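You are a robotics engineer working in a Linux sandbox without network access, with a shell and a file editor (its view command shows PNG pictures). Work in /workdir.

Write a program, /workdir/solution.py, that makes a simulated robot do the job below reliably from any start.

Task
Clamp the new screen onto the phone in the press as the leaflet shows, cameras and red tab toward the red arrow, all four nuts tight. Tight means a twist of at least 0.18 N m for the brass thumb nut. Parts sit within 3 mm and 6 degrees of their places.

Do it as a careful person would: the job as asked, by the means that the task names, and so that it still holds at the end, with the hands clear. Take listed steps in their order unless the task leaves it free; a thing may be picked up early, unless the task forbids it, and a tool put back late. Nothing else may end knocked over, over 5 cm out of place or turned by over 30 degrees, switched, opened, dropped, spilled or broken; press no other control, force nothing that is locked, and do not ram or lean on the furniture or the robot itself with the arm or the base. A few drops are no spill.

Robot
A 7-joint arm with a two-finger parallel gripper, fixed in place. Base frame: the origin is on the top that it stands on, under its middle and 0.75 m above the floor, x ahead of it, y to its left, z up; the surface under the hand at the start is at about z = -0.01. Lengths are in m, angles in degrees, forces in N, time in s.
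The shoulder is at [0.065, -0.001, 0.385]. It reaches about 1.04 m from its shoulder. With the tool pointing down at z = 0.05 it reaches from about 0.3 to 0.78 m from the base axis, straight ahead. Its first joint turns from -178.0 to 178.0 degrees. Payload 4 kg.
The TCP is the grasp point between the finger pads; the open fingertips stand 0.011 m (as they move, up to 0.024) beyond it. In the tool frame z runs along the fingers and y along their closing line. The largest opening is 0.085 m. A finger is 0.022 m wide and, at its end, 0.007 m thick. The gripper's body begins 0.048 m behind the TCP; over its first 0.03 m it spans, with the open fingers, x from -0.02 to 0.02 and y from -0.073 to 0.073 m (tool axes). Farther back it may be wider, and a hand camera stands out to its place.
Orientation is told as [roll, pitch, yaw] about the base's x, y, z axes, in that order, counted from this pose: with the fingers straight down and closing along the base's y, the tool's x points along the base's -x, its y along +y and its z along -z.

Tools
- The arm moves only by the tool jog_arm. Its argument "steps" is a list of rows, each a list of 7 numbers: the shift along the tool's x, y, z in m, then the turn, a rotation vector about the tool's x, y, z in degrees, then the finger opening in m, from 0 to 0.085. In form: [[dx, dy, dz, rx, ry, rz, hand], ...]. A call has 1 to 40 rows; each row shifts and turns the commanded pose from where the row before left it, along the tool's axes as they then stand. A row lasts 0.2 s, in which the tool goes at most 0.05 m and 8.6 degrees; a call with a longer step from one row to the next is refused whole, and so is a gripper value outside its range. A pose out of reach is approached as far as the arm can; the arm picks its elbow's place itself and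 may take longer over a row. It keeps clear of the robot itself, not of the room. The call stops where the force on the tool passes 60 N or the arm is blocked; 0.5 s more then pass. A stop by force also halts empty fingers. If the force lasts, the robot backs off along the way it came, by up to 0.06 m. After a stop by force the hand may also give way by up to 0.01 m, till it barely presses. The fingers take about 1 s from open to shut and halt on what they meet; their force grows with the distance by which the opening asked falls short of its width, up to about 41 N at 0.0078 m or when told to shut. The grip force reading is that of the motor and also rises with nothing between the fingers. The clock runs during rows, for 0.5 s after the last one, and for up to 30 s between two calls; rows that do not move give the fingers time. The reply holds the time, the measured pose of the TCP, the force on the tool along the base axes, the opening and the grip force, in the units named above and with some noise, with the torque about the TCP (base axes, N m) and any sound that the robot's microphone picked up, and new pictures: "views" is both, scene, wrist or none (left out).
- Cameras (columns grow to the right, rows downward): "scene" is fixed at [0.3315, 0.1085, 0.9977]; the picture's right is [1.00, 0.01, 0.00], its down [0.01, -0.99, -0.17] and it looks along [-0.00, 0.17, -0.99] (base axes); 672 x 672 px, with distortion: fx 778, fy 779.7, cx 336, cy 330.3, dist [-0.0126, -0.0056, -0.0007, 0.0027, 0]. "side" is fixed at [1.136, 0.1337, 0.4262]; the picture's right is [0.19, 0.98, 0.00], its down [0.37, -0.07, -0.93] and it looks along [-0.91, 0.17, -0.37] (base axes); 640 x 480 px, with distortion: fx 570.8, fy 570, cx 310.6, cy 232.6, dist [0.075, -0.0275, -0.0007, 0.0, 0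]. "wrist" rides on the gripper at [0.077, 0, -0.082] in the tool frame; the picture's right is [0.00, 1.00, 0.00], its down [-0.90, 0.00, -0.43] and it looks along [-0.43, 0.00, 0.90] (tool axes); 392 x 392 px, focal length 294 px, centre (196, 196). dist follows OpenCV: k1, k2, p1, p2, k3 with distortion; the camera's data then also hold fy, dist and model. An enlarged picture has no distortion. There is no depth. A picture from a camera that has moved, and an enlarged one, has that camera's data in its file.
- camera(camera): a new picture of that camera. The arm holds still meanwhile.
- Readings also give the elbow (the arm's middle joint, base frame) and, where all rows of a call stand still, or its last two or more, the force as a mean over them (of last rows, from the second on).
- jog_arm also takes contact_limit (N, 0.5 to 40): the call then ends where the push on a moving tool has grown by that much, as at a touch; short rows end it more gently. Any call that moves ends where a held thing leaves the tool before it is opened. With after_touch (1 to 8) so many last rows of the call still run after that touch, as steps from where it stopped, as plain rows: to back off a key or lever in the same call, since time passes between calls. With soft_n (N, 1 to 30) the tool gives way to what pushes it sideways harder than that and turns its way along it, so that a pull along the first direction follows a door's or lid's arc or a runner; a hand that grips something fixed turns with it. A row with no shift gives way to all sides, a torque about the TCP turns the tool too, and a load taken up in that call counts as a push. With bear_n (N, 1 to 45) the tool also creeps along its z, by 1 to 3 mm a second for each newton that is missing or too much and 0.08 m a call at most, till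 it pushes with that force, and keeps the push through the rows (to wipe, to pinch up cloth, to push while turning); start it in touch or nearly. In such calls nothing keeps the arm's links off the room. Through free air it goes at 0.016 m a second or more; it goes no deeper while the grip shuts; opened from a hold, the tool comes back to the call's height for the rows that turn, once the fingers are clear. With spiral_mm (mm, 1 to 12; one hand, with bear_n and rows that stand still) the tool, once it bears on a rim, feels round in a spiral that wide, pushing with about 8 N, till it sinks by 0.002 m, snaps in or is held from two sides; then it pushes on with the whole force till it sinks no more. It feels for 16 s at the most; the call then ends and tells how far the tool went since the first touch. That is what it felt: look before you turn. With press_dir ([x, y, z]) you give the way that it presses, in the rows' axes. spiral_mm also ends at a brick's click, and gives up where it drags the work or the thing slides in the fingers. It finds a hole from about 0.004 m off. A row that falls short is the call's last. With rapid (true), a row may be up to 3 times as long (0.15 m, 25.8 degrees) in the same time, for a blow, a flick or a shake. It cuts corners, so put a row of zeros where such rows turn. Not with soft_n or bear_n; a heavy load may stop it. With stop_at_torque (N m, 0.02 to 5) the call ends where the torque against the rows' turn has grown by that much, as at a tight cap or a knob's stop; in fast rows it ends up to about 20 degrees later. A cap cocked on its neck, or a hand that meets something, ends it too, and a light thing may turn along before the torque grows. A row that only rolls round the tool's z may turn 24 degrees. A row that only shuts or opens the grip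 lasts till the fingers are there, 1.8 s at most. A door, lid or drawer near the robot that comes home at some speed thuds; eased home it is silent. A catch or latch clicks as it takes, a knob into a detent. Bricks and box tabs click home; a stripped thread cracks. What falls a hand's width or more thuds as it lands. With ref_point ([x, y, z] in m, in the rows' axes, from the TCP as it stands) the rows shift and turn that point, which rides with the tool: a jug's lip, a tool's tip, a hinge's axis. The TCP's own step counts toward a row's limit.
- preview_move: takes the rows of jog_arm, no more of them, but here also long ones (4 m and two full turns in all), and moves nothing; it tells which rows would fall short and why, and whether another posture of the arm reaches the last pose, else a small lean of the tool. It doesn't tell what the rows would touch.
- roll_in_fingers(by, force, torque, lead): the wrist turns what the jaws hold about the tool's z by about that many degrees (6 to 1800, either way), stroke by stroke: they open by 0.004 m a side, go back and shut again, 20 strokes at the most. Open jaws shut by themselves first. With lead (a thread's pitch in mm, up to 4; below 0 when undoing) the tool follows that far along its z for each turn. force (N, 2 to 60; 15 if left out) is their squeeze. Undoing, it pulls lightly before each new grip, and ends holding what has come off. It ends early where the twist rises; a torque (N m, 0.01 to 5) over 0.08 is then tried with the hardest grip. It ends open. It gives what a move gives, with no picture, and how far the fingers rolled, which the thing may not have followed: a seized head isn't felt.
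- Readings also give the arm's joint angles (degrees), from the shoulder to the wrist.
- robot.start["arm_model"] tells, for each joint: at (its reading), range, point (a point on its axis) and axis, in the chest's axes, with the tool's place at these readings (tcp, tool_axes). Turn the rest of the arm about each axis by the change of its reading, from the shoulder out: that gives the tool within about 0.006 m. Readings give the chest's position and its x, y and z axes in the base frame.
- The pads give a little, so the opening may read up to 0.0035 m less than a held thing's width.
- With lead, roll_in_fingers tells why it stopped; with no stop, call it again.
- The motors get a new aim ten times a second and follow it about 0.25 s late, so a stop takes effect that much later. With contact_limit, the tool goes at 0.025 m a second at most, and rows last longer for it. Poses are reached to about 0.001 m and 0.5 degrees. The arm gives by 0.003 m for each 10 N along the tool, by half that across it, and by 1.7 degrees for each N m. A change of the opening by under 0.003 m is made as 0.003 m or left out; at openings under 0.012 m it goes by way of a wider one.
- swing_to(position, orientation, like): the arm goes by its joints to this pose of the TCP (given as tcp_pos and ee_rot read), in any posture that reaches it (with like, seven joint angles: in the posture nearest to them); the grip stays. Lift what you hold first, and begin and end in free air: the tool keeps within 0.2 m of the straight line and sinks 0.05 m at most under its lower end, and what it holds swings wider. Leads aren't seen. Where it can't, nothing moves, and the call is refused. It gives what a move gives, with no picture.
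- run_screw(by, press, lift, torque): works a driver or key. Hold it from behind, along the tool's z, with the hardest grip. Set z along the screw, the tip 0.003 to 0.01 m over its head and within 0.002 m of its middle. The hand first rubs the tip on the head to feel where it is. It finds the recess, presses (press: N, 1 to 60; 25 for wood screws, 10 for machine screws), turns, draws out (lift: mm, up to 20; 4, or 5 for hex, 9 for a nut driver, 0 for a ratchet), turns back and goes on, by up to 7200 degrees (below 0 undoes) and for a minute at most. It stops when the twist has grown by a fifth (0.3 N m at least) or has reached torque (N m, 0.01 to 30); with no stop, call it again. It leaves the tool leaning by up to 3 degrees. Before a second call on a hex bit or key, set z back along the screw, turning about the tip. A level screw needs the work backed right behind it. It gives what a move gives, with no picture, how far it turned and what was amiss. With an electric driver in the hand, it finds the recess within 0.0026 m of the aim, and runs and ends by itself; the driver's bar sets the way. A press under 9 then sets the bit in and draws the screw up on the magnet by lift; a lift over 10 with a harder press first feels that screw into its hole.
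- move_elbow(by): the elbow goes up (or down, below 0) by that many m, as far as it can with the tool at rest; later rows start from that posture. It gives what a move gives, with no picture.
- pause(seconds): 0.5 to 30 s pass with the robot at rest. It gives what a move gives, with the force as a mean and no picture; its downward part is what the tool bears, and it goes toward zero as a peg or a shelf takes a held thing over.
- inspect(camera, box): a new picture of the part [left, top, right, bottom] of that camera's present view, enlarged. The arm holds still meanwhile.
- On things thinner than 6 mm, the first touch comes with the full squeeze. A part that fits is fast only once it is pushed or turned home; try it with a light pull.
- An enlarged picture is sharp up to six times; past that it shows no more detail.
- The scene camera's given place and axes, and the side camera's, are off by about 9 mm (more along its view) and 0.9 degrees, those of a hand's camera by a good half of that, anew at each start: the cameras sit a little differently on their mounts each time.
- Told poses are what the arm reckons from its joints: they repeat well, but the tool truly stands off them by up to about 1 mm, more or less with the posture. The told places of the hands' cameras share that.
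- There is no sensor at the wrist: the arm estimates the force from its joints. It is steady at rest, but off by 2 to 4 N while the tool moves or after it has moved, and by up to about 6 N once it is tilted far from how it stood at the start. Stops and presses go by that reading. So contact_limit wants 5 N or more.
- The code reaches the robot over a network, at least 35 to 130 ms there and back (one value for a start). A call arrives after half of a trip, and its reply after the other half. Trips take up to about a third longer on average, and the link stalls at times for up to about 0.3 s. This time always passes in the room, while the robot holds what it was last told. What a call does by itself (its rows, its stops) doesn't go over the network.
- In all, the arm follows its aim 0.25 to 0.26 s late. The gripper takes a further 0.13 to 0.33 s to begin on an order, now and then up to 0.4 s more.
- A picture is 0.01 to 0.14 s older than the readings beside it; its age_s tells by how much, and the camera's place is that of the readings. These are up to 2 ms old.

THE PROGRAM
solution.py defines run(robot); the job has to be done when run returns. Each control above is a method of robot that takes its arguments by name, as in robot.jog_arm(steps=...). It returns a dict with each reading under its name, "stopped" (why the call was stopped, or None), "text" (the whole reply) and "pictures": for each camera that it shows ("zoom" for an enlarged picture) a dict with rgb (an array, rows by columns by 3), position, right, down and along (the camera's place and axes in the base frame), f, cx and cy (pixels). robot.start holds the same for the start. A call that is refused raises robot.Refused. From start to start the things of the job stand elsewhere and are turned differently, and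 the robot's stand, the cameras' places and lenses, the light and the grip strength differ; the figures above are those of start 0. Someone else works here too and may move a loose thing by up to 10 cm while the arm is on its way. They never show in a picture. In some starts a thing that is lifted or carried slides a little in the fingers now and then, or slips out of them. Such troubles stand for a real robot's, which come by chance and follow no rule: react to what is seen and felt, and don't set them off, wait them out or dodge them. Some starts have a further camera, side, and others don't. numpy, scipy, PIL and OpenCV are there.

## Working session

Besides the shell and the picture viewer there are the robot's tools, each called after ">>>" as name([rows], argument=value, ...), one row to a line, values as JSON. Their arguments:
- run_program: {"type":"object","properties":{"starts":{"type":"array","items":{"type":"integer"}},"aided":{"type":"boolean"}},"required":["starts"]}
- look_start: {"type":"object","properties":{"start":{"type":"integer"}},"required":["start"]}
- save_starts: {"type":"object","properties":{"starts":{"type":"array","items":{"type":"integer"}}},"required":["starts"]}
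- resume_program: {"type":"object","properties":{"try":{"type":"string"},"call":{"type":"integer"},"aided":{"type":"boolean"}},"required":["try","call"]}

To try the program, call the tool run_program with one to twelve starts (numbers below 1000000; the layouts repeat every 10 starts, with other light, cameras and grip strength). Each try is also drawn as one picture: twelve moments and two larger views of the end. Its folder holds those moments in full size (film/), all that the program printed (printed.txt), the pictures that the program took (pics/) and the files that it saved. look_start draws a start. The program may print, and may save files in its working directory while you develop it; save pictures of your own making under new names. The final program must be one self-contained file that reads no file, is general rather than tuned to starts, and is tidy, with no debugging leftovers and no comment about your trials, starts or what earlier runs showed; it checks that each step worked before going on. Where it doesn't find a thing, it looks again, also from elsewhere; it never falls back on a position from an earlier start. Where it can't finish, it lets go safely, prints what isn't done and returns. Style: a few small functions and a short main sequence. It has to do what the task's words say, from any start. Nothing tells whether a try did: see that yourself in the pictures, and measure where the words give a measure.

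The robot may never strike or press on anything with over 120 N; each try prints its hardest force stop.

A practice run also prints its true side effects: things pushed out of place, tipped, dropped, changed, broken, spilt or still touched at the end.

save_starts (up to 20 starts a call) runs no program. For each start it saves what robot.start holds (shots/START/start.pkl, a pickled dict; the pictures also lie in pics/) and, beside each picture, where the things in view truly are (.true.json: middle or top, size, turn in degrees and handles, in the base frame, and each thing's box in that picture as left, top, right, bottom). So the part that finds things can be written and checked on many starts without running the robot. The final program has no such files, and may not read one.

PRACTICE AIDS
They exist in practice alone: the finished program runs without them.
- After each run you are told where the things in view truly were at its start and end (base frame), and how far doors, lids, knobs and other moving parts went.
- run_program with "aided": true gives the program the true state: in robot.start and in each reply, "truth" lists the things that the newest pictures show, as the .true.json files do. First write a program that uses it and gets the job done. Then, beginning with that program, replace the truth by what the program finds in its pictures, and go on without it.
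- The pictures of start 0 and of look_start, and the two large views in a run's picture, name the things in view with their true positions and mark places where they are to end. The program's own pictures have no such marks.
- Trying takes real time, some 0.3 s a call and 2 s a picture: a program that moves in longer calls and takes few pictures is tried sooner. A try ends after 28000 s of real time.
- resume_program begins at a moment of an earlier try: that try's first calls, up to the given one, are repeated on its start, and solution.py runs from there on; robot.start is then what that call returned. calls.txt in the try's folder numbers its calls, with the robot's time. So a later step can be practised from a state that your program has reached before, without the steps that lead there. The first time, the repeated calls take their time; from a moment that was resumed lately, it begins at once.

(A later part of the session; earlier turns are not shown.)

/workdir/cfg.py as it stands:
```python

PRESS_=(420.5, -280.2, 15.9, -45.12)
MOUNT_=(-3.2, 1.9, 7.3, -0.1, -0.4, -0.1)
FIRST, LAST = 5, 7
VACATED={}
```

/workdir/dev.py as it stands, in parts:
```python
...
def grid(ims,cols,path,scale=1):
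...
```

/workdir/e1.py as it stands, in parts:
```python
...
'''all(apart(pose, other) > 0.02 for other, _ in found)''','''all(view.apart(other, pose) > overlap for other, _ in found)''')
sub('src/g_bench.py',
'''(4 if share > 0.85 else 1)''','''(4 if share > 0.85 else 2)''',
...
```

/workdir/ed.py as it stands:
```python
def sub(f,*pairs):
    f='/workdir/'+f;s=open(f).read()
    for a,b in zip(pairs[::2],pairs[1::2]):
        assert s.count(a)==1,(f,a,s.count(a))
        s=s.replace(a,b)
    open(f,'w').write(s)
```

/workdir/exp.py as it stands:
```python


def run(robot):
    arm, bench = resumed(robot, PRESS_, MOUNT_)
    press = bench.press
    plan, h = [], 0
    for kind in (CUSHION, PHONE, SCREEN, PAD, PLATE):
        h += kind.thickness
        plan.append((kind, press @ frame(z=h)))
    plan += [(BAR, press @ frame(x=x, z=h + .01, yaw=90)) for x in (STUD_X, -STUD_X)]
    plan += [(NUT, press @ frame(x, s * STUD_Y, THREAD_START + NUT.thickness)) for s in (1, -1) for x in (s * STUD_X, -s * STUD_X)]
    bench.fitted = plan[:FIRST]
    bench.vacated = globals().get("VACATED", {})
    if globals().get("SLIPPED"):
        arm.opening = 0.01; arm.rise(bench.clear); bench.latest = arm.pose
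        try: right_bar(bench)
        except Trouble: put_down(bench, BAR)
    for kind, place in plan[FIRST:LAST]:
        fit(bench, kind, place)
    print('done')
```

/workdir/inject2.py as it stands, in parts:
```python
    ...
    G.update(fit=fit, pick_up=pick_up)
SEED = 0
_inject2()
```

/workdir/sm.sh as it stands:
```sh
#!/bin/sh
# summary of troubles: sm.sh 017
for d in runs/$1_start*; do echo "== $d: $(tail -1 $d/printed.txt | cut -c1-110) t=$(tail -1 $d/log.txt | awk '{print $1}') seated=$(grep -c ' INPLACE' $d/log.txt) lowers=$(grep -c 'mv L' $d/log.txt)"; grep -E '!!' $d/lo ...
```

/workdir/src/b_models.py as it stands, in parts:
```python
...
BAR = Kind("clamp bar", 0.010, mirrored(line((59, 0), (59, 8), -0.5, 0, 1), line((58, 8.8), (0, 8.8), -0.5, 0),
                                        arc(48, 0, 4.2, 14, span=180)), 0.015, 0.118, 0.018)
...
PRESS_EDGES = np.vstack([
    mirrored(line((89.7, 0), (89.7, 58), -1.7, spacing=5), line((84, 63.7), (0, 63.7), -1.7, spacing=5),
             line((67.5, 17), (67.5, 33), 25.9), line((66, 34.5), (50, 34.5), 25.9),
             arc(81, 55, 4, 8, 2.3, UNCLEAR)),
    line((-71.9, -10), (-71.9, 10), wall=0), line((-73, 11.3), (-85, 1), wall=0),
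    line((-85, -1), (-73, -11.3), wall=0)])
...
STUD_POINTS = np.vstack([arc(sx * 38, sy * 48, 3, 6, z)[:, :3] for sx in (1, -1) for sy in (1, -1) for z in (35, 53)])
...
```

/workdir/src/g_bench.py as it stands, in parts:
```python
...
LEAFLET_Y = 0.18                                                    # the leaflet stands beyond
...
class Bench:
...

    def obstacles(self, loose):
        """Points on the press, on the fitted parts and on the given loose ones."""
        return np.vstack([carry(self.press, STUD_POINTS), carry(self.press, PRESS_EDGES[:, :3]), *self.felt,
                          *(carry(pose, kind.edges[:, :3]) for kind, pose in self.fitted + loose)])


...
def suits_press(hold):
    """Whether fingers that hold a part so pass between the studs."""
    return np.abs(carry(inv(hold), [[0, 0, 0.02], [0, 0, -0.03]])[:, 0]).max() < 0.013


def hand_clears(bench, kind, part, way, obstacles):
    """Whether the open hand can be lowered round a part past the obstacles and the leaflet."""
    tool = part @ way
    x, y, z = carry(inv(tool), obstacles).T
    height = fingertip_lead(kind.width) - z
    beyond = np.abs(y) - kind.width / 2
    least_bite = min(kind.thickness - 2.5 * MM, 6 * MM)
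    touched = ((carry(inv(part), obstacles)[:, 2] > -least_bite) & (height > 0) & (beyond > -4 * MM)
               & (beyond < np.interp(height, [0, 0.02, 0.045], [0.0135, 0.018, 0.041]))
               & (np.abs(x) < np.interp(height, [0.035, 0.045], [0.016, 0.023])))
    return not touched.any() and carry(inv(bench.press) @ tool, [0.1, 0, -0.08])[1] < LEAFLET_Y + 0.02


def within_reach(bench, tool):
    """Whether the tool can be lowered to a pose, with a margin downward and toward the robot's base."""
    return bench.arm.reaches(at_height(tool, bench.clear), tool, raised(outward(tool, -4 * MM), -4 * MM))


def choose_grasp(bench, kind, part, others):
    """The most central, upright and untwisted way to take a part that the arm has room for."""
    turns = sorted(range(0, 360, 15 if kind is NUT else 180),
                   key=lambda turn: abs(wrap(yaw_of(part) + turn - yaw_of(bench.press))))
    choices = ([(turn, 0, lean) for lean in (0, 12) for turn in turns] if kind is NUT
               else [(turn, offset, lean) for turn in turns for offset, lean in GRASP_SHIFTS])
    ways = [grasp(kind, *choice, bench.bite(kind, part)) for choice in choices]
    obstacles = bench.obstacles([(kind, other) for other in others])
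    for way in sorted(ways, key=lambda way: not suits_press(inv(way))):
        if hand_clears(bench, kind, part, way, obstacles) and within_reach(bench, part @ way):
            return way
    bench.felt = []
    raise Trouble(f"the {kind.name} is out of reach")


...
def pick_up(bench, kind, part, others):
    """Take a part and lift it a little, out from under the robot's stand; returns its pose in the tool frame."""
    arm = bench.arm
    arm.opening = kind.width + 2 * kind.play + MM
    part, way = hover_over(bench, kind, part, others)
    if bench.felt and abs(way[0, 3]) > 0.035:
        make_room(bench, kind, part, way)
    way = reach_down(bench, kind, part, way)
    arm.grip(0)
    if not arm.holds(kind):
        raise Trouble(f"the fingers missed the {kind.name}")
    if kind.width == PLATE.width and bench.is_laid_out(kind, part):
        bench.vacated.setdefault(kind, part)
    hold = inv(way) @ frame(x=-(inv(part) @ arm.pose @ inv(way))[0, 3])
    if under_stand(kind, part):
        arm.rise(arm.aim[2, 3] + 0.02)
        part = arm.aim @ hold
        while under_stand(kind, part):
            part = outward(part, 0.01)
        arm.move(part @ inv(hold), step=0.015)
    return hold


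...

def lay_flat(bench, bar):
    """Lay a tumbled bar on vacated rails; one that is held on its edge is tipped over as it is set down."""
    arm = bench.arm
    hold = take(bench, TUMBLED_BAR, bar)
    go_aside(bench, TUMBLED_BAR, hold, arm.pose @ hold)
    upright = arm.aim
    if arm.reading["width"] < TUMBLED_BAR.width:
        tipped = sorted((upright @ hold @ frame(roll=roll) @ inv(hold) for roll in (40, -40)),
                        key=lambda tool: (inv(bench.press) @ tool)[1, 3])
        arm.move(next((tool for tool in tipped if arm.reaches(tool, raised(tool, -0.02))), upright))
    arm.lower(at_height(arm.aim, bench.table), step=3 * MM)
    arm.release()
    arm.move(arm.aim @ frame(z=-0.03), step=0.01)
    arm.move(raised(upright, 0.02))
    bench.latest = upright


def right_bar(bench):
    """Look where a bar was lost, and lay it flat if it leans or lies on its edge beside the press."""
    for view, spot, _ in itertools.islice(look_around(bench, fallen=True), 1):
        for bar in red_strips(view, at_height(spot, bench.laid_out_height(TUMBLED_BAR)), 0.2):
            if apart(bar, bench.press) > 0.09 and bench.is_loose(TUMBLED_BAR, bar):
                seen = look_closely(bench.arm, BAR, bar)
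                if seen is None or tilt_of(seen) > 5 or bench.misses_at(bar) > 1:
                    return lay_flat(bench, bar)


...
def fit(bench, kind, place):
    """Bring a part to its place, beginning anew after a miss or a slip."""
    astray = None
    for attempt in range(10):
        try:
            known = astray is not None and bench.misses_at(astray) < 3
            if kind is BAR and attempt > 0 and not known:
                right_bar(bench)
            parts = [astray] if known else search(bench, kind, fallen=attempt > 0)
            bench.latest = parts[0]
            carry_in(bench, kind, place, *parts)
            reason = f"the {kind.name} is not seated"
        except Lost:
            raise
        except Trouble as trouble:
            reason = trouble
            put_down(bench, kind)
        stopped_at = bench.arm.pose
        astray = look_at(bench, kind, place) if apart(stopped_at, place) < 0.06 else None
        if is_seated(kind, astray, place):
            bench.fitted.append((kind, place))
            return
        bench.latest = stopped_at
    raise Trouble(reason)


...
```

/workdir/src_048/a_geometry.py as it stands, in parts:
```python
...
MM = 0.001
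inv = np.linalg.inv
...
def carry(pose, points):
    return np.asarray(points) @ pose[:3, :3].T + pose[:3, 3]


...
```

```bash
cd /workdir && ./sm.sh 053 30
```

```text
== runs/053_start60: Stopped because short run. Not done: nuts, tightening. t=554.4 seated=7 lowers=31
 137.0 !! ASIDE
 137.0 !! the new screen could not be taken by its middle
 255.1 !! DROP tumble 0.037859133802515474
 268.9 !! the fingers met something on the way to the clamp bar
 287.8 !! ROOM
 298.5 !! ASIDE
 298.5 !! the clamp bar could not be taken by its middle
 320.9 !! ASIDE
 329.0 !! LAID FLAT (541.9,393.4,5.0 y13.03 t0.00)
 425.8 !! DROP tumble 0.04546074373745494
 445.1 !! ASIDE
 453.7 !! LAID FLAT (578.4,308.7,5.0 y-12.80 t0.00)
 456.9 !! the clamp bar is out of reach
 512.9 !! ASIDE
 521.8 !! LAID FLAT (566.2,291.8,5.0 y6.34 t0.00)
== runs/053_start61: Stopped because short run. Not done: nuts, tightening. t=377.6 seated=7 lowers=22
 213.5 !! DROP tumble 0.045402834468617224
 226.3 !! lay_flat the fingers met something on the way to the clamp bar
 241.3 !! the fingers missed the clamp bar
 247.5 !! the clamp bar is out of reach
 264.3 !! ASIDE
 270.1 !! LAID FLAT (591.3,-384.8,15.0 y-45.07 t0.00)
 323.6 !! DROP tumble 0.04664261874778695
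 338.6 !! lay_flat the fingers missed the clamp bar
== runs/053_start63: Stopped because short run. Not done: nuts, tightening. t=339.3 seated=7 lowers=18
 226.1 !! DROP tumble 0.04578067664793409
 288.2 !! DROP tumble 0.04972732421516642
== runs/053_start64: Stopped because short run. Not done: nuts, tightening. t=355.1 seated=7 lowers=20
 225.0 !! DROP tumble 0.044660252240841504
 281.0 !! DROP tumble 0.04179161181643778
 306.0 !! ASIDE
 314.5 !! LAID FLAT (596.7,404.6,4.9 y-15.69 t0.00)
== runs/053_start67: Stopped because the fingers met something on the way to the clamp bar. Not done: bars, nuts, tightening. t=334.3 seated=5 lowers=18
 135.1 !! ASIDE
 135.1 !! the new screen could not be taken by its middle
 165.4 !! ASIDE
 165.4 !! the new screen could not be taken by its middle
 283.6 !! DROP tumble 0.04818731530469065
 289.1 !! the clamp bar is out of reach
 292.7 !! the clamp bar is out of reach
 297.1 !! the clamp bar is out of reach
 301.1 !! the clamp bar is out of reach
 305.5 !! the clamp bar is out of reach
 309.7 !! the clamp bar is out of reach
 314.0 !! the clamp bar is out of reach
 318.4 !! the clamp bar is out of reach
 330.9 !! the fingers met something on the way to the clamp bar
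== runs/053_start69: Stopped because short run. Not done: nuts, tightening. t=390.7 seated=7 lowers=23
 211.6 !! DROP tumble 0.039304974024807565
 225.6 !! lay_flat the fingers met something on the way to the clamp bar
 245.9 !! ROOM
 261.7 !! ASIDE
 269.8 !! LAID FLAT (609.6,-420.1,14.9 y-54.92 t0.00)
 353.6 !! DROP tumble 0.04987426450311787
```

```bash
cd /workdir && grep -v "no reach\|  fit\|   mv   " runs/053_start67/log.txt | awk '$1>283' | cut -c1-150 | head -50; echo; grep -v "no reach\|  fit\|   mv   " runs/053_start60/log.txt | awk '$1>425' | cut -c1-150 | head -40
```

```text
 283.6    grip 0 0.0 23.7
 283.6 !! DROP tumble 0.04818731530469065
 283.6 !! carry_in DROPPED BY HARNESS
 284.8    grip 0.01 0.0101 0.2
 285.8 !! NOT IN PLACE clamp bar False
 287.9   strips
 289.1 FOUND clamp bar (552.6,425.2,7.1 y174.21 t0.00) (572.7,401.2,5.2 y171.45 t0.00)
 289.1 !! pick_up the clamp bar is out of reach
 289.1 !! carry_in the clamp bar is out of reach
 289.1 !! NOT IN PLACE clamp bar False
 291.5   strips
 292.7 FOUND clamp bar (572.8,401.2,2.8 y171.39 t0.00) (552.9,425.0,7.1 y174.22 t0.00)
 292.7 !! pick_up the clamp bar is out of reach
 292.7 !! carry_in the clamp bar is out of reach
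 292.7 !! NOT IN PLACE clamp bar False
 295.9   strips
 297.1 FOUND clamp bar (552.6,425.1,7.1 y174.21 t0.00) (572.5,401.0,5.8 y171.42 t0.00)
 297.1 !! pick_up the clamp bar is out of reach
 297.1 !! carry_in the clamp bar is out of reach
 297.1 !! NOT IN PLACE clamp bar False
 299.9   strips
 301.1 FOUND clamp bar (572.8,401.3,3.0 y171.43 t0.00) (552.9,425.1,7.3 y174.21 t0.00)
 301.1 !! pick_up the clamp bar is out of reach
 301.1 !! carry_in the clamp bar is out of reach
 301.1 !! NOT IN PLACE clamp bar False
 304.2   strips
 305.5 FOUND clamp bar (552.5,424.9,7.6 y174.22 t0.00) (572.5,400.8,6.2 y171.45 t0.00)
 305.5 !! pick_up the clamp bar is out of reach
 305.5 !! carry_in the clamp bar is out of reach
 305.5 !! NOT IN PLACE clamp bar False
 308.5   strips
 309.7 FOUND clamp bar (572.7,401.1,3.0 y171.43 t0.00) (552.8,424.9,7.1 y174.21 t0.00)
 309.7 !! pick_up the clamp bar is out of reach
 309.7 !! carry_in the clamp bar is out of reach
 309.7 !! NOT IN PLACE clamp bar False
 312.8   strips
 314.0 FOUND clamp bar (552.6,425.4,7.7 y174.19 t0.00) (572.6,401.3,6.3 y171.42 t0.00)
 314.0 !! pick_up the clamp bar is out of reach
 314.0 !! carry_in the clamp bar is out of reach
 314.0 !! NOT IN PLACE clamp bar False
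 317.2   strips
 318.4 FOUND clamp bar (572.7,401.2,3.2 y171.42 t0.00) (552.8,425.1,7.4 y174.21 t0.00)
 318.4 !! pick_up the clamp bar is out of reach
 318.4 !! carry_in the clamp bar is out of reach
 318.4 !! NOT IN PLACE clamp bar False
 321.3   strips
 322.5 FOUND clamp bar (552.8,424.9,7.3 y174.22 t0.00) (572.9,401.2,2.6 y171.39 t0.00)
 330.9    mv L (552.1,424.6,17.5 y-5.80 t0.00) False [  0.5  -0.1 -14.2] [-0.1 -0.2 -0. ] [ 38  70  -5  55   6  54 -50] [-0.6  1.2  1.1] 0.0281 stoppe
 330.9 !! pick_up the fingers met something on the way to the clamp bar
 330.9 !! carry_in the fingers met something on the way to the clamp bar

 425.8    grip 0 0.0 22.5
 425.8 !! DROP tumble 0.04546074373745494
 425.8 !! carry_in DROPPED BY HARNESS
 426.9    grip 0.01 0.0099 0.0
 427.9 !! NOT IN PLACE clamp bar False
 429.9   strips (578.4,308.7,5.0 y-12.80 t0.00)
 436.1   strips (576.2,308.2,5.0 y-12.80 t0.00)
 438.6    mv L (576.2,308.2,24.7 y-12.80 t0.00) True [ 0.1 -0.2  0. ] [-0.1 -0.1  0.1] [ 31  65   1  70  -1  44 -42] [-1.4  1.6  1.3] 0.0301 
 440.8    grip 0 0.0099 28.0
 440.8 PICKED clamp bar (576.3,308.5,4.5 y-12.90 t0.14) hold [-0.1 -0.  20.5] [0. 0. 0.]
 445.1 !! ASIDE
 449.4    mv L (567.8,272.6,-10.0 y8.95 t39.97) False [  0.1 -23.5 -27.5] [-0.2 -0.3 -0.1] [-11  76 -37  81  -5  33  13] [0.8 1.7 1.8] 0.0099 stopped 
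 450.6    grip 0.0199 0.0198 0.1
 453.7 !! LAID FLAT (578.4,308.7,5.0 y-12.80 t0.00)
 456.9 FOUND clamp bar (570.7,296.9,18.6 y7.03 t87.85)
 456.9 !! pick_up the clamp bar is out of reach
 456.9 !! carry_in the clamp bar is out of reach
 456.9 !! NOT IN PLACE clamp bar False
 492.7   strips (566.2,291.8,5.0 y6.34 t0.00)
 499.3   strips (560.3,290.6,5.0 y6.34 t0.00)
 503.1   strips (560.8,290.6,5.0 y6.34 t0.00)
 506.4    mv L (560.8,290.6,15.7 y6.34 t0.00) True [ 0.2 -0.5 -1. ] [-0.   0.3  0.2] [ 29  64   0  76   1  39 -25] [-0.3  0.6  1.8] 0.0288 
 508.7    grip 0 0.0099 28.2
 508.7 PICKED clamp bar (560.9,290.4,6.0 y6.10 t0.30) hold [-0.  -0.  11.5] [0. 0. 0.]
 512.9 !! ASIDE
 517.4    mv L (566.7,278.1,-10.0 y8.86 t40.06) False [  0.1 -17.4 -21.4] [ 0. -0. -0.] [-11  77 -36  81  -7  32  15] [0.7 1.5 2.1] 0.0099 stopped in 
 518.5    grip 0.0199 0.0198 0.2
 521.8 !! LAID FLAT (566.2,291.8,5.0 y6.34 t0.00)
 525.3 FOUND clamp bar (574.4,278.1,8.4 y9.70 t0.00)
 536.2    mv L (574.3,278.1,18.1 y9.74 t0.00) True [-0.5  0.3 -0.4] [-0.   0.2  0.2] [ 27  64  -1  75   1  40 -20] [-0.7  0.   0.9] 0.0275 
 538.1    grip 0 0.0179 28.1
 538.1 PICKED clamp bar (574.4,277.7,9.1 y9.60 t0.20) hold [ 0.6 -0.   9.4] [0. 0. 0.]
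 542.5   HOLD [ 0.8 -0.5  8.6] [-0.  -0.2  0.2] at (306.1,350.3,88.8 y90.04 t0.10)
 547.9    mv L (307.3,349.8,54.1 y90.06 t0.22) False [ 0.1 -0.3 -6.7] [-0.1 -0.  -0.1] [ 45  49 -13 110  27  23  10] [-0.8  2.3  1.3] 0.0179 stopped i
 547.9   HOLD [ 0.1 -0.6  8.9] [-0.  -0.2  0.1] at (306.5,350.0,51.9 y90.05 t0.10)
 547.9 INSERTED clamp bar
 550.5    grip 0.0279 0.0275 0.0
 552.6 INPLACE clamp bar [-0.5  0.2 -0.4] [0.  0.  0.3]
 554.4 END
```

```bash
cd /workdir && cat > mosaic.py <<'E'
import sys,glob,json,cv2,numpy as np
from dev import grid
run,t0,t1=sys.argv[1],float(sys.argv[2]),float(sys.argv[3])
calls=[l.split() for l in open(f'runs/{run}/calls.txt')]
times=[float(c[1]) for c in calls if c[3] in('camera','inspect')]
fs=sorted(glob.glob(f'runs/{run}/pics/*.png'));fs=fs[len(fs)-len(times):]
ims=[]
for t,f in zip(times,fs):
    if t0<=t<=t1:
        im=cv2.resize(cv2.imread(f)[...,::-1].copy(),(392,392));cv2.putText(im,str(t),(4,16),0,.6,(255,0,255),2);ims.append(im)
ims=ims[:int(sys.argv[4]) if len(sys.argv)>4 else 8];print(len(ims));grid(ims,min(4,len(ims)),'v/a.png')
E
python3 mosaic.py 053_start67 283 290 4
```

```text
2
```

View /workdir/v/a.png

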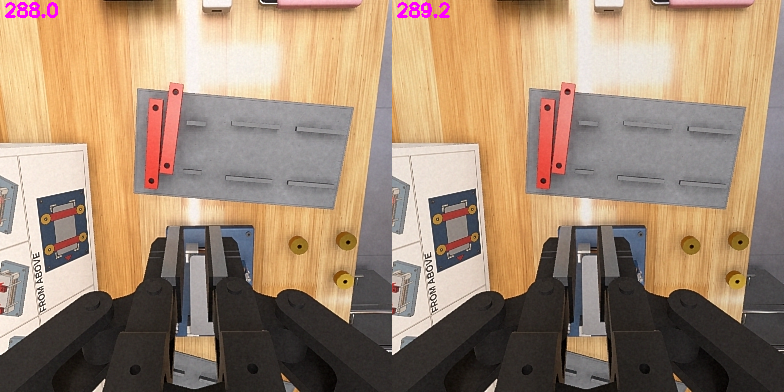

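```bash
cd /workdir && python3 - <<'E'
from ed import sub
sub('src/g_bench.py',
'''    def obstacles(self, loose):
        """Points on the press, on the fitted parts and on the given loose ones."""
        return np.vstack([carry(self.press, STUD_POINTS), carry(self.press, PRESS_EDGES[:, :3]), *self.felt,
                          *(carry(pose, kind.edges[:, :3]) for kind, pose in self.fitted + loose)])
''','''    def obstacles(self):
        """Points on the press, on the fitted parts and on what the fingertips have met."""
        return np.vstack([carry(self.press, STUD_POINTS), carry(self.press, PRESS_EDGES[:, :3]), *self.felt,
                          *(carry(pose, kind.edges[:, :3]) for kind, pose in self.fitted)])
''',
'''def hand_clears(bench, kind, part, way, obstacles):
    """Whether the open hand can be lowered round a part past the obstacles and the leaflet."""
    tool = part @ way
    x, y, z = carry(inv(tool), obstacles).T
''','''def crowding(kind, part, way, points):
    """How many of the points the open hand meets as it is lowered round a part."""
    x, y, z = carry(inv(part @ way), points).T
''',
'''    touched = ((carry(inv(part), obstacles)[:, 2] > -least_bite) & (height > 0) & (beyond > -4 * MM)
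               & (beyond < np.interp(height, [0, 0.02, 0.045], [0.0135, 0.018, 0.041]))
               & (np.abs(x) < np.interp(height, [0.035, 0.045], [0.016, 0.023])))
    return not touched.any() and carry(inv(bench.press) @ tool, [0.1, 0, -0.08])[1] < LEAFLET_Y + 0.02
''','''    return np.sum((carry(inv(part), points)[:, 2] > -least_bite) & (height > 0) & (beyond > -4 * MM)
                  & (beyond < np.interp(height, [0, 0.02, 0.045], [0.0135, 0.018, 0.041]))
                  & (np.abs(x) < np.interp(height, [0.035, 0.045], [0.016, 0.023])))


def clears_leaflet(bench, tool):
    return carry(inv(bench.press) @ tool, [0.1, 0, -0.08])[1] < LEAFLET_Y + 0.02
''',
'''    """The most central, upright and untwisted way to take a part that the arm has room for."""
''','''    """The least crowded, most central, upright and untwisted way to take a part that the arm has room for."""
''',
'''    obstacles = bench.obstacles([(kind, other) for other in others])
    for way in sorted(ways, key=lambda way: not suits_press(inv(way))):
        if hand_clears(bench, kind, part, way, obstacles) and within_reach(bench, part @ way):
            return way
''','''    neighbours = np.reshape([carry(other, kind.edges[:, :3]) for other in others], (-1, 3))
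    for way in sorted(ways, key=lambda way: (crowding(kind, part, way, neighbours), not suits_press(inv(way)))):
        if (not crowding(kind, part, way, bench.obstacles()) and clears_leaflet(bench, part @ way)
                and within_reach(bench, part @ way)):
            return way
''',
'''    if bench.felt and abs(way[0, 3]) > 0.035:
''','''    if (bench.felt or others) and abs(way[0, 3]) > 0.035:
''',
'''    """Look where a bar was lost, and lay it flat if it leans or lies on its edge beside the press."""
''','''    """Look where a bar was lost; true if it leaned or lay on its edge beside the press, and was laid down anew."""
''',
'''                    return lay_flat(bench, bar)
''','''                    lay_flat(bench, bar)
                    return True
    return False
''',
'''            if kind is BAR and attempt > 0 and not known:
                right_bar(bench)
''','''            if kind is BAR and attempt > 0 and not known and right_bar(bench):
                continue
''',
'''    for attempt in range(10):
''','''    for attempt in range(16):
''')
E
sed -i 's/^SEED = 0/SEED = 0/' inject2.py; ./rs.sh 053_start67 283.6 5 7; echo "SLIPPED=1" >> cfg.py; ./build.sh resume.py cfg.py exp.py debug.py; grep -n "PRESS\|VAC" cfg.py
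```

```text
1243 solution.py
251 283.6 s jog_arm
252 284.8 s jog_arm
253 285.8 s jog_arm
254 285.9 s preview_move
1244 solution.py
2:PRESS_=(345.1, 349.4, 5.5, -0.04)
5:VACATED={CUSHION: frame(0.1516,0.4342,0.0056,161.60), PHONE: frame(0.1220,0.3471,0.0076,-18.80), PAD: frame(0.5323,0.2034,0.0069,174.30), PLATE: frame(0.5401,0.2908,0.0099,174.70)}
```

>>> resume_program(try="053_start67", call=252)

```text
start 67: the program ran to its end; ended at 425 s after 127 calls; force stops 0; side effects: none; picture: runs/054_start67/film.png
truly, at the start (base frame, m): black rubber cushion middle [0.151, 0.435, 0.003], turned -19.0 degrees; screenless phone middle [0.122, 0.348, 0.004], turned -19.0 degrees; new screen middle [0.094, 0.264, 0.002], turned -19.0 degrees; orange silicone pad middle [0.533, 0.204, 0.003], turned -5.0 degrees; pressure plate middle [0.541, 0.292, 0.005], turned -5.0 degrees; red clamp bar middle [0.548, 0.372, 0.005], turned -5.0 degrees; red clamp bar middle [0.553, 0.425, 0.005], turned -5.0 degrees; brass thumb nut middle [0.406, 0.22, -0.002], turned -87.0 degrees; brass thumb nut middle [0.288, 0.234, -0.002], turned 153.0 degrees; brass thumb nut middle [0.412, 0.151, -0.002], turned -64.0 degrees; brass thumb nut middle [0.349, 0.148, -0.002], turned 5.0 degrees; grey press parts mat middle [0.542, 0.308, -0.005], turned -5.0 degrees; sleeved phone middle [0.748, 0.228, -0.001], turned 90.0 degrees; wall charger middle [0.747, 0.342, 0.001], turned 0.0 degrees
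truly, at the end (base frame, m): black rubber cushion middle [0.345, 0.35, 0.008], turned 0.0 degrees; screenless phone middle [0.345, 0.35, 0.014], turned 0.0 degrees; new screen middle [0.345, 0.35, 0.019], turned 0.0 degrees; orange silicone pad middle [0.345, 0.35, 0.024], turned 0.0 degrees; pressure plate middle [0.345, 0.35, 0.032], turned 0.0 degrees; red clamp bar middle [0.307, 0.35, 0.042], turned 90.0 degrees; red clamp bar middle [0.383, 0.351, 0.042], turned 89.0 degrees; brass thumb nut middle [0.406, 0.22, -0.002], turned -87.0 degrees; brass thumb nut middle [0.288, 0.234, -0.002], turned 153.0 degrees; brass thumb nut middle [0.412, 0.151, -0.002], turned -64.0 degrees; brass thumb nut middle [0.349, 0.148, -0.002], turned 5.0 degrees; grey phone mat middle [0.123, 0.35, -0.005], turned -19.0 degrees; screen press leaflet middle [0.347, 0.619, 0.123], turned -1.0 degrees; grey press parts mat middle [0.542, 0.308, -0.005], turned -5.0 degrees; wall charger middle [0.747, 0.342, 0.001], turned 0.0 degrees
truly, parts that move: teal mailer left inner wall turns from 90 (shut) to 0 (open) degrees: 0 at the start, 0 to 0 on the way, 0 at the end
done
```

```bash
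cd /workdir && grep -v "no reach\|  fit\|   mv   " runs/054_start67/log.txt | cut -c1-150 | head -60
```

```text
 288.0   strips
 289.5 FOUND clamp bar (552.5,425.2,8.6 y174.02 t0.00) (572.6,401.1,6.4 y170.98 t0.00)
 297.2    mv L (552.6,424.8,18.1 y-5.76 t0.00) False [  0.   -0.4 -13.7] [-0.1 -0.   0. ] [ 38  70  -6  55   7  54 -50] [ 0.5 -0.2  1.7] 0.0281 stoppe
 297.2 !! pick_up the fingers met something on the way to the clamp bar
 297.2 !! carry_in the fingers met something on the way to the clamp bar
 298.9 !! NOT IN PLACE clamp bar False
 300.9   strips
 302.2 FOUND clamp bar (572.4,401.2,4.9 y171.98 t0.00) (552.5,425.0,7.1 y174.23 t0.00)
 328.1 !! pick_up the clamp bar is not where it was seen
 328.1 !! carry_in the clamp bar is not where it was seen
 331.9 !! NOT IN PLACE clamp bar False
 334.1   strips
 335.3 FOUND clamp bar (552.4,425.2,7.7 y174.19 t0.00) (573.4,401.0,9.3 y171.73 t0.00)
 343.2 !! ROOM
 346.2    mv L (601.9,420.1,19.9 y-5.73 t10.00) False [-1.1  0.  -8.7] [-0.2  0.1  0.1] [ 36  86  15  17 -21  84 -37] [0.2 3.3 1.9] 0.0281 stopped in 
 348.5    grip 0 0.018 28.9
 348.5 PICKED clamp bar (553.0,425.3,9.2 y174.22 t0.14) hold [-45.3  -0.   28.5] [ 15.7  -0.  179.3]
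 348.5   HOLD [-45.6   0.6  28.4] [ -15.4    0.  -179. ] at (552.6,424.7,9.4 y173.92 t0.12)
 354.9 !! ASIDE
 354.9 !! carry_in the clamp bar could not be taken by its middle
 357.0    mv L (589.8,287.1,-10.5 y-5.01 t9.80) False [ -6.6   0.3 -39.6] [ 0. -0. -0.] [ 31  70  13  57 -20  62 -19] [-1.2  0.5  1. ] 0.018 stopped i
 358.2    grip 0.027999999999999997 0.0284 0.1
 359.8 !! NOT IN PLACE clamp bar False
 361.9   strips (572.6,401.0,4.5 y-9.59 t0.00) (540.0,291.2,4.5 y-4.94 t0.00)
 363.6 FOUND clamp bar (540.0,290.8,7.3 y174.82 t0.00) (572.8,400.7,7.1 y170.69 t0.00)
 371.3    mv L (540.5,290.8,18.1 y-5.25 t0.00) True [-0.7 -0.3 -0.2] [-0.1 -0.   0.2] [ 38  62  13  81 -19  38 -22] [0.1 2.5 1.2] 0.0284 
 373.3    grip 0 0.018 28.5
 373.3 PICKED clamp bar (540.6,291.2,9.4 y174.50 t0.10) hold [ 0.4 -0.   9.4] [  0.  -0. 180.]
 377.9   HOLD [0.4 0.5 9.9] [   0.5    0.  -179.9] at (383.5,349.4,86.0 y-90.19 t0.34)
 383.9    mv L (382.6,349.0,54.9 y90.05 t0.33) False [ 0.3 -0.2 -5.5] [ 0.  -0.  -0.1] [ 42  51  -7 100  11  27  33] [-0.4  0.3  2.5] 0.018 stopped in
 383.9   HOLD [-0.3  0.6 10.2] [   1.1    0.  -179.9] at (383.0,349.0,50.2 y-89.90 t0.38)
 383.9 INSERTED clamp bar
 386.5    grip 0.027999999999999997 0.0277 0.1
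 388.7 INPLACE clamp bar [-0.1  0.  -0.9] [ 0.   0.  -0.7]
 394.6 FOUND clamp bar (572.8,400.9,6.5 y171.02 t0.00)
 407.5    mv L (572.6,400.9,11.5 y-8.21 t5.85) False [  0.2  -0.8 -12.6] [ 0.1  0.2 -0. ] [ 40  74  11  47 -17  63 -36] [-1.1  0.7  2. ] 0.0277 stoppe
 409.5    grip 0 0.018 28.7
 409.5 PICKED clamp bar (571.7,400.5,2.9 y171.80 t5.60) hold [-1.2 -0.  22.4] [  0.  -0. 180.]
 414.5   HOLD [-0.2  0.5 20.1] [  -2.2   -0.  -179.6] at (308.2,350.6,89.5 y-90.65 t1.30)
 420.0    mv L (306.6,350.1,65.1 y90.30 t1.38) True [ 0.3  0.2 -0.6] [ 0.2 -0.  -0.1] [ 50  48  -7 108  14  24  22] [0.1 1.4 0.7] 0.018 
 420.0   HOLD [-1.   0.2 20.7] [  -1.6   -0.  -179.5] at (307.0,348.9,45.0 y-90.09 t0.44)
 420.0 INSERTED clamp bar
 422.8    grip 0.027999999999999997 0.0281 0.2
 425.0 INPLACE clamp bar [-0.2  0.1 -0.7] [ 0.   0.  -0.1]
 425.0 END
```

```bash
cd /workdir && python3 - <<'E'
from ed import sub
sub('src/g_bench.py',
'''    """How many of the points the open hand meets as it is lowered round a part."""
''','''    """How much of the open hand's breadth, in 4 mm slices, meets the points as it is lowered round a part."""
''',
'''    return np.sum((carry(inv(part), points)[:, 2] > -least_bite) & (height > 0) & (beyond > -4 * MM)
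                  & (beyond < np.interp(height, [0, 0.02, 0.045], [0.0135, 0.018, 0.041]))
                  & (np.abs(x) < np.interp(height, [0.035, 0.045], [0.016, 0.023])))
''','''    met = ((carry(inv(part), points)[:, 2] > -least_bite) & (height > 0) & (beyond > -4 * MM)
           & (beyond < np.interp(height, [0, 0.02, 0.045], [0.0135, 0.018, 0.041]))
           & (np.abs(x) < np.interp(height, [0.035, 0.045], [0.016, 0.023])))
    return len(np.unique(x[met] // (4 * MM)))
''')
E
sed -i 's/^SEED = 0/SEED = 1/' inject2.py; ./build.sh debug.py inject2.py
```

```text
1235 solution.py
```

>>> run_program(starts=[62,65,66,67,68,50,53,59])

```text
start 62: the program ran to its end; ended at 459 s after 363 calls; force stops 0; side effects: none; picture: runs/055_start62/film.png
truly, at the start (base frame, m): black rubber cushion middle [0.158, 0.39, 0.003], turned 1.0 degrees; screenless phone middle [0.159, 0.298, 0.004], turned 1.0 degrees; new screen middle [0.161, 0.21, 0.002], turned 1.0 degrees; orange silicone pad middle [0.582, 0.208, 0.003], turned 9.0 degrees; pressure plate middle [0.568, 0.295, 0.005], turned 9.0 degrees; red clamp bar middle [0.556, 0.374, 0.005], turned 9.0 degrees; red clamp bar middle [0.548, 0.427, 0.005], turned 9.0 degrees; brass thumb nut middle [0.172, 0.506, -0.002], turned 42.0 degrees; brass thumb nut middle [0.304, 0.225, -0.002], turned -69.0 degrees; brass thumb nut middle [0.436, 0.253, -0.002], turned 76.0 degrees; brass thumb nut middle [0.356, 0.205, -0.002], turned -60.0 degrees; screen press leaflet middle [0.433, 0.589, 0.123], turned 0.0 degrees; grey press parts mat middle [0.566, 0.311, -0.005], turned 9.0 degrees; grey phone mat middle [0.159, 0.3, -0.005], turned 1.0 degrees
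truly, at the end (base frame, m): black rubber cushion middle [0.345, 0.35, 0.008], turned 0.0 degrees; screenless phone middle [0.345, 0.35, 0.014], turned 0.0 degrees; new screen middle [0.345, 0.35, 0.019], turned 0.0 degrees; orange silicone pad middle [0.345, 0.351, 0.024], turned 0.0 degrees; pressure plate middle [0.345, 0.35, 0.032], turned 0.0 degrees; red clamp bar middle [0.307, 0.351, 0.042], turned 91.0 degrees; red clamp bar middle [0.383, 0.351, 0.042], turned 90.0 degrees; brass thumb nut middle [0.172, 0.506, -0.002], turned 42.0 degrees; brass thumb nut middle [0.304, 0.225, -0.002], turned -69.0 degrees; brass thumb nut middle [0.436, 0.253, -0.002], turned 76.0 degrees; brass thumb nut middle [0.356, 0.205, -0.002], turned -60.0 degrees; grey phone mat middle [0.159, 0.3, -0.005], turned 1.0 degrees; screen press leaflet middle [0.433, 0.589, 0.123], turned 0.0 degrees; grey press parts mat middle [0.566, 0.311, -0.005], turned 9.0 degrees
truly, parts that move: teal mailer left inner wall turns from 90 (shut) to 0 (open) degrees: 0 at the start, 0 to 0 on the way, 0 at the end
Stopped because short run. Not done: nuts, tightening.

start 65: the program ran to its end; ended at 353 s after 279 calls; force stops 0; side effects: none; picture: runs/055_start65/film.png
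truly, at the start (base frame, m): black rubber cushion middle [0.307, -0.118, 0.013], turned -43.0 degrees; screenless phone middle [0.244, -0.185, 0.014], turned -43.0 degrees; new screen middle [0.183, -0.249, 0.012], turned -43.0 degrees; orange silicone pad middle [0.479, -0.504, 0.013], turned -38.0 degrees; pressure plate middle [0.532, -0.434, 0.015], turned -38.0 degrees; red clamp bar middle [0.581, -0.371, 0.015], turned -38.0 degrees; red clamp bar middle [0.614, -0.328, 0.015], turned -38.0 degrees; brass thumb nut middle [0.414, -0.107, 0.008], turned -4.0 degrees; brass thumb nut middle [0.313, -0.364, 0.008], turned -16.0 degrees; brass thumb nut middle [0.364, -0.423, 0.008], turned -12.0 degrees; brass thumb nut middle [0.234, -0.363, 0.008], turned 137.0 degrees; screen press leaflet middle [0.623, -0.11, 0.133], turned -45.0 degrees; grey press parts mat middle [0.542, -0.422, 0.005], turned -38.0 degrees; grey phone mat middle [0.245, -0.183, 0.005], turned -43.0 degrees
truly, at the end (base frame, m): black rubber cushion middle [0.421, -0.279, 0.018], turned -45.0 degrees; screenless phone middle [0.421, -0.279, 0.024], turned -45.0 degrees; new screen middle [0.421, -0.28, 0.029], turned -45.0 degrees; orange silicone pad middle [0.421, -0.279, 0.034], turned -45.0 degrees; pressure plate middle [0.421, -0.279, 0.042], turned -45.0 degrees; red clamp bar middle [0.448, -0.307, 0.052], turned -135.0 degrees; red clamp bar middle [0.394, -0.252, 0.052], turned 45.0 degrees; brass thumb nut middle [0.414, -0.107, 0.008], turned -4.0 degrees; brass thumb nut middle [0.313, -0.364, 0.008], turned -16.0 degrees; brass thumb nut middle [0.364, -0.423, 0.008], turned -12.0 degrees; brass thumb nut middle [0.234, -0.363, 0.008], turned 137.0 degrees;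 grey phone mat middle [0.245, -0.183, 0.005], turned -43.0 degrees; screen press leaflet middle [0.623, -0.11, 0.133], turned -45.0 degrees; grey press parts mat middle [0.542, -0.422, 0.005], turned -38.0 degrees
Stopped because short run. Not done: nuts, tightening.

start 66: the program ran to its end; ended at 343 s after 290 calls; force stops 0; side effects: none; picture: runs/055_start66/film.png
truly, at the start (base frame, m): black rubber cushion middle [0.12, 0.431, 0.003], turned 9.0 degrees; screenless phone middle [0.134, 0.34, 0.004], turned 9.0 degrees; new screen middle [0.147, 0.253, 0.002], turned 9.0 degrees; orange silicone pad middle [0.566, 0.229, 0.003], turned 8.0 degrees; pressure plate middle [0.554, 0.317, 0.005], turned 8.0 degrees; red clamp bar middle [0.543, 0.396, 0.005], turned 8.0 degrees; red clamp bar middle [0.535, 0.449, 0.005], turned 8.0 degrees; brass thumb nut middle [0.301, 0.151, -0.002], turned 125.0 degrees; brass thumb nut middle [0.411, 0.457, -0.002], turned -74.0 degrees; brass thumb nut middle [0.326, 0.222, -0.002], turned -63.0 degrees; brass thumb nut middle [0.419, 0.199, -0.002], turned 46.0 degrees; grey press parts mat middle [0.552, 0.332, -0.005], turned 8.0 degrees
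truly, at the end (base frame, m): black rubber cushion middle [0.345, 0.35, 0.008], turned 0.0 degrees; screenless phone middle [0.345, 0.35, 0.014], turned 0.0 degrees; new screen middle [0.344, 0.35, 0.019], turned 0.0 degrees; orange silicone pad middle [0.344, 0.35, 0.024], turned 0.0 degrees; pressure plate middle [0.345, 0.35, 0.032], turned 0.0 degrees; red clamp bar middle [0.307, 0.349, 0.042], turned 90.0 degrees; red clamp bar middle [0.383, 0.35, 0.042], turned 90.0 degrees; brass thumb nut middle [0.301, 0.151, -0.002], turned 125.0 degrees; brass thumb nut middle [0.411, 0.457, -0.002], turned -74.0 degrees; brass thumb nut middle [0.326, 0.222, -0.002], turned -63.0 degrees; brass thumb nut middle [0.419, 0.199, -0.002], turned 46.0 degrees; grey phone mat middle [0.133, 0.342, -0.005], turned 9.0 degrees; screen press leaflet middle [0.332, 0.615, 0.123], turned -2.0 degrees; grey press parts mat middle [0.552, 0.331, -0.005], turned 8.0 degrees
Stopped because short run. Not done: nuts, tightening.

start 67: the program ran to its end; ended at 430 s after 358 calls; force stops 0; side effects: none; picture: runs/055_start67/film.png
truly, at the start (base frame, m): black rubber cushion middle [0.151, 0.435, 0.003], turned -19.0 degrees; screenless phone middle [0.122, 0.348, 0.004], turned -19.0 degrees; new screen middle [0.094, 0.264, 0.002], turned -19.0 degrees; orange silicone pad middle [0.533, 0.204, 0.003], turned -5.0 degrees; pressure plate middle [0.541, 0.292, 0.005], turned -5.0 degrees; red clamp bar middle [0.548, 0.372, 0.005], turned -5.0 degrees; red clamp bar middle [0.553, 0.425, 0.005], turned -5.0 degrees; brass thumb nut middle [0.406, 0.22, -0.002], turned -87.0 degrees; brass thumb nut middle [0.288, 0.234, -0.002], turned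 153.0 degrees; brass thumb nut middle [0.412, 0.151, -0.002], turned -64.0 degrees; brass thumb nut middle [0.349, 0.148, -0.002], turned 5.0 degrees; grey press parts mat middle [0.542, 0.308, -0.005], turned -5.0 degrees; sleeved phone middle [0.748, 0.228, -0.001], turned 90.0 degrees; wall charger middle [0.747, 0.342, 0.001], turned 0.0 degrees
truly, at the end (base frame, m): black rubber cushion middle [0.345, 0.35, 0.008], turned 0.0 degrees; screenless phone middle [0.345, 0.35, 0.014], turned 0.0 degrees; new screen middle [0.345, 0.35, 0.019], turned 0.0 degrees; orange silicone pad middle [0.345, 0.351, 0.024], turned 0.0 degrees; pressure plate middle [0.345, 0.351, 0.032], turned 0.0 degrees; red clamp bar middle [0.384, 0.351, 0.042], turned -90.0 degrees; red clamp bar middle [0.307, 0.351, 0.042], turned 90.0 degrees; brass thumb nut middle [0.406, 0.22, -0.002], turned -87.0 degrees; brass thumb nut middle [0.288, 0.234, -0.002], turned 153.0 degrees; brass thumb nut middle [0.412, 0.151, -0.002], turned -64.0 degrees; brass thumb nut middle [0.349, 0.148, -0.002], turned 5.0 degrees; grey phone mat middle [0.123, 0.35, -0.005], turned -19.0 degrees; screen press leaflet middle [0.347, 0.619, 0.123], turned -1.0 degrees; grey press parts mat middle [0.542, 0.308, -0.005], turned -5.0 degrees
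truly, parts that move: teal mailer left inner wall turns from 90 (shut) to 0 (open) degrees: 0 at the start, 0 to 0 on the way, 0 at the end
Stopped because short run. Not done: nuts, tightening.

start 68: the program ran to its end; ended at 318 s after 263 calls; force stops 0; side effects: none; picture: runs/055_start68/film.png
truly, at the start (base frame, m): black rubber cushion middle [0.277, -0.107, 0.013], turned -48.0 degrees; screenless phone middle [0.209, -0.169, 0.014], turned -48.0 degrees; new screen middle [0.144, -0.228, 0.012], turned -48.0 degrees; orange silicone pad middle [0.464, -0.519, 0.013], turned -41.0 degrees; pressure plate middle [0.523, -0.453, 0.015], turned -41.0 degrees; red clamp bar middle [0.576, -0.393, 0.015], turned -41.0 degrees; red clamp bar middle [0.611, -0.353, 0.015], turned -41.0 degrees; brass thumb nut middle [0.281, -0.308, 0.008], turned -128.0 degrees; brass thumb nut middle [0.423, -0.121, 0.008], turned 112.0 degrees; brass thumb nut middle [0.484, -0.203, 0.008], turned 64.0 degrees; brass thumb nut middle [0.34, -0.383, 0.008], turned -3.0 degrees; grey phone mat middle [0.211, -0.167, 0.005], turned -48.0 degrees; grey press parts mat middle [0.533, -0.441, 0.005], turned -41.0 degrees
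truly, at the end (base frame, m): black rubber cushion middle [0.421, -0.279, 0.018], turned -45.0 degrees; screenless phone middle [0.421, -0.279, 0.024], turned -45.0 degrees; new screen middle [0.421, -0.28, 0.029], turned -45.0 degrees; orange silicone pad middle [0.421, -0.279, 0.034], turned -45.0 degrees; pressure plate middle [0.421, -0.28, 0.042], turned -45.0 degrees; red clamp bar middle [0.447, -0.307, 0.052], turned -135.0 degrees; red clamp bar middle [0.394, -0.252, 0.052], turned 45.0 degrees; brass thumb nut middle [0.281, -0.308, 0.008], turned -128.0 degrees; brass thumb nut middle [0.423, -0.121, 0.008], turned 112.0 degrees; brass thumb nut middle [0.484, -0.203, 0.008], turned 64.0 degrees; brass thumb nut middle [0.34, -0.383, 0.008], turned -3.0 degrees; screen press leaflet middle [0.578, -0.062, 0.133], turned -46.0 degrees; grey phone mat middle [0.211, -0.167, 0.005], turned -48.0 degrees; grey press parts mat middle [0.533, -0.441, 0.005], turned -41.0 degrees
truly, parts that move: teal mailer left inner wall turns from 90 (shut) to 0 (open) degrees: 0 at the start, 0 to 0 on the way, 0 at the end
Stopped because short run. Not done: nuts, tightening.

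start 50: the program ran to its end; ended at 451 s after 379 calls; force stops 0; side effects: none; picture: runs/055_start50/film.png
truly, at the start (base frame, m): black rubber cushion middle [0.134, 0.414, 0.003], turned -1.0 degrees; screenless phone middle [0.132, 0.322, 0.004], turned -1.0 degrees; new screen middle [0.13, 0.234, 0.002], turned -1.0 degrees; orange silicone pad middle [0.58, 0.198, 0.003], turned 9.0 degrees; pressure plate middle [0.566, 0.285, 0.005], turned 9.0 degrees; red clamp bar middle [0.553, 0.364, 0.005], turned 9.0 degrees; red clamp bar middle [0.545, 0.418, 0.005], turned 9.0 degrees; brass thumb nut middle [0.263, 0.461, -0.002], turned 42.0 degrees; brass thumb nut middle [0.419, 0.463, -0.002], turned -123.0 degrees; brass thumb nut middle [0.359, 0.181, -0.002], turned -174.0 degrees; brass thumb nut middle [0.318, 0.24, -0.002], turned -26.0 degrees; grey phone mat middle [0.132, 0.324, -0.005], turned -1.0 degrees; screen press leaflet middle [0.327, 0.619, 0.123], turned 2.0 degrees
truly, at the end (base frame, m): black rubber cushion middle [0.345, 0.35, 0.008], turned 0.0 degrees; screenless phone middle [0.345, 0.35, 0.014], turned 0.0 degrees; new screen middle [0.345, 0.35, 0.019], turned 0.0 degrees; orange silicone pad middle [0.345, 0.35, 0.024], turned 0.0 degrees; pressure plate middle [0.345, 0.35, 0.032], turned 0.0 degrees; red clamp bar middle [0.306, 0.351, 0.042], turned 90.0 degrees; red clamp bar middle [0.384, 0.351, 0.042], turned 90.0 degrees; brass thumb nut middle [0.263, 0.461, -0.002], turned 42.0 degrees; brass thumb nut middle [0.419, 0.463, -0.002], turned -123.0 degrees; brass thumb nut middle [0.359, 0.181, -0.002], turned -174.0 degrees; brass thumb nut middle [0.318, 0.24, -0.002],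 turned -26.0 degrees; grey phone mat middle [0.132, 0.324, -0.005], turned -1.0 degrees; screen press leaflet middle [0.327, 0.619, 0.123], turned 2.0 degrees; grey press parts mat middle [0.563, 0.301, -0.005], turned 9.0 degrees
truly, parts that move: teal mailer left inner wall turns from 90 (shut) to 0 (open) degrees: 0 at the start, 0 to 0 on the way, 0 at the end
Stopped because short run. Not done: nuts, tightening.

start 53: the program ran to its end; ended at 355 s after 293 calls; force stops 0; side effects: none; picture: runs/055_start53/film.png
truly, at the start (base frame, m): black rubber cushion middle [0.301, -0.111, 0.013], turned -40.0 degrees; screenless phone middle [0.242, -0.181, 0.014], turned -40.0 degrees; new screen middle [0.185, -0.248, 0.012], turned -40.0 degrees; orange silicone pad middle [0.473, -0.494, 0.013], turned -48.0 degrees; pressure plate middle [0.538, -0.434, 0.015], turned -48.0 degrees; red clamp bar middle [0.597, -0.38, 0.015], turned -48.0 degrees; red clamp bar middle [0.637, -0.344, 0.015], turned -48.0 degrees; brass thumb nut middle [0.286, -0.311, 0.008], turned 119.0 degrees; brass thumb nut middle [0.534, -0.218, 0.008], turned -75.0 degrees; brass thumb nut middle [0.354, -0.374, 0.008], turned 108.0 degrees; brass thumb nut middle [0.267, -0.382, 0.008], turned -99.0 degrees; grey press parts mat middle [0.549, -0.423, 0.005], turned -48.0 degrees; grey phone mat middle [0.243, -0.179, 0.005], turned -40.0 degrees; screen press leaflet middle [0.578, -0.066, 0.133], turned -43.0 degrees
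truly, at the end (base frame, m): black rubber cushion middle [0.42, -0.279, 0.018], turned -45.0 degrees; screenless phone middle [0.421, -0.279, 0.024], turned -45.0 degrees; new screen middle [0.421, -0.279, 0.029], turned -45.0 degrees; orange silicone pad middle [0.42, -0.279, 0.034], turned -45.0 degrees; pressure plate middle [0.421, -0.28, 0.042], turned -45.0 degrees; red clamp bar middle [0.395, -0.252, 0.052], turned 45.0 degrees; red clamp bar middle [0.448, -0.306, 0.052], turned 45.0 degrees; brass thumb nut middle [0.286, -0.311, 0.008], turned 119.0 degrees; brass thumb nut middle [0.534, -0.218, 0.008], turned -75.0 degrees; brass thumb nut middle [0.354, -0.374, 0.008], turned 108.0 degrees; brass thumb nut middle [0.267, -0.382, 0.008], turned -99.0 degrees; grey phone mat middle [0.243, -0.179, 0.005], turned -40.0 degrees; screen press leaflet middle [0.578, -0.066, 0.133], turned -43.0 degrees; grey press parts mat middle [0.55, -0.423, 0.005], turned -48.0 degrees
Stopped because short run. Not done: nuts, tightening.

start 59: the program ran to its end; ended at 424 s after 358 calls; force stops 0; side effects: none; picture: runs/055_start59/film.png
truly, at the start (base frame, m): black rubber cushion middle [0.319, -0.068, 0.013], turned -32.0 degrees; screenless phone middle [0.27, -0.146, 0.014], turned -32.0 degrees; new screen middle [0.224, -0.221, 0.012], turned -32.0 degrees; orange silicone pad middle [0.439, -0.5, 0.013], turned -60.0 degrees; pressure plate middle [0.515, -0.457, 0.015], turned -60.0 degrees; red clamp bar middle [0.584, -0.417, 0.015], turned -60.0 degrees; red clamp bar middle [0.631, -0.39, 0.015], turned -60.0 degrees; brass thumb nut middle [0.473, -0.184, 0.008], turned 97.0 degrees; brass thumb nut middle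 [0.305, -0.314, 0.008], turned 154.0 degrees; brass thumb nut middle [0.354, -0.34, 0.008], turned 27.0 degrees; brass thumb nut middle [0.33, -0.411, 0.008], turned -62.0 degrees; grey phone mat middle [0.271, -0.144, 0.005], turned -32.0 degrees; grey press parts mat middle [0.529, -0.449, 0.005], turned -60.0 degrees; screen press leaflet middle [0.642, -0.131, 0.133], turned -47.0 degrees
truly, at the end (base frame, m): black rubber cushion middle [0.42, -0.279, 0.019], turned -45.0 degrees; screenless phone middle [0.421, -0.279, 0.024], turned -45.0 degrees; new screen middle [0.421, -0.279, 0.029], turned -45.0 degrees; orange silicone pad middle [0.421, -0.279, 0.034], turned -45.0 degrees; pressure plate middle [0.421, -0.28, 0.042], turned -45.0 degrees; red clamp bar middle [0.429, -0.492, 0.029], turned -55.0 degrees; red clamp bar middle [0.438, -0.502, 0.015], turned -60.0 degrees; brass thumb nut middle [0.473, -0.184, 0.008], turned 97.0 degrees; brass thumb nut middle [0.305, -0.314, 0.008], turned 154.0 degrees; brass thumb nut middle [0.354, -0.34, 0.008], turned 27.0 degrees; brass thumb nut middle [0.33, -0.411, 0.008], turned -62.0 degrees; grey press parts mat middle [0.529, -0.449, 0.005], turned -60.0 degrees; sleeved phone middle [0.619, -0.651, 0.009], turned 45.0 degrees; wall charger middle [0.699, -0.569, 0.011], turned -45.0 degrees; return label middle [0.766, -0.506, 0.053], turned -45.0 degrees; steel label block middle [0.778, -0.494, 0.026], turned -45.0 degrees
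Stopped because the clamp bar is not where it was seen. Not done: bars, nuts, tightening.
```

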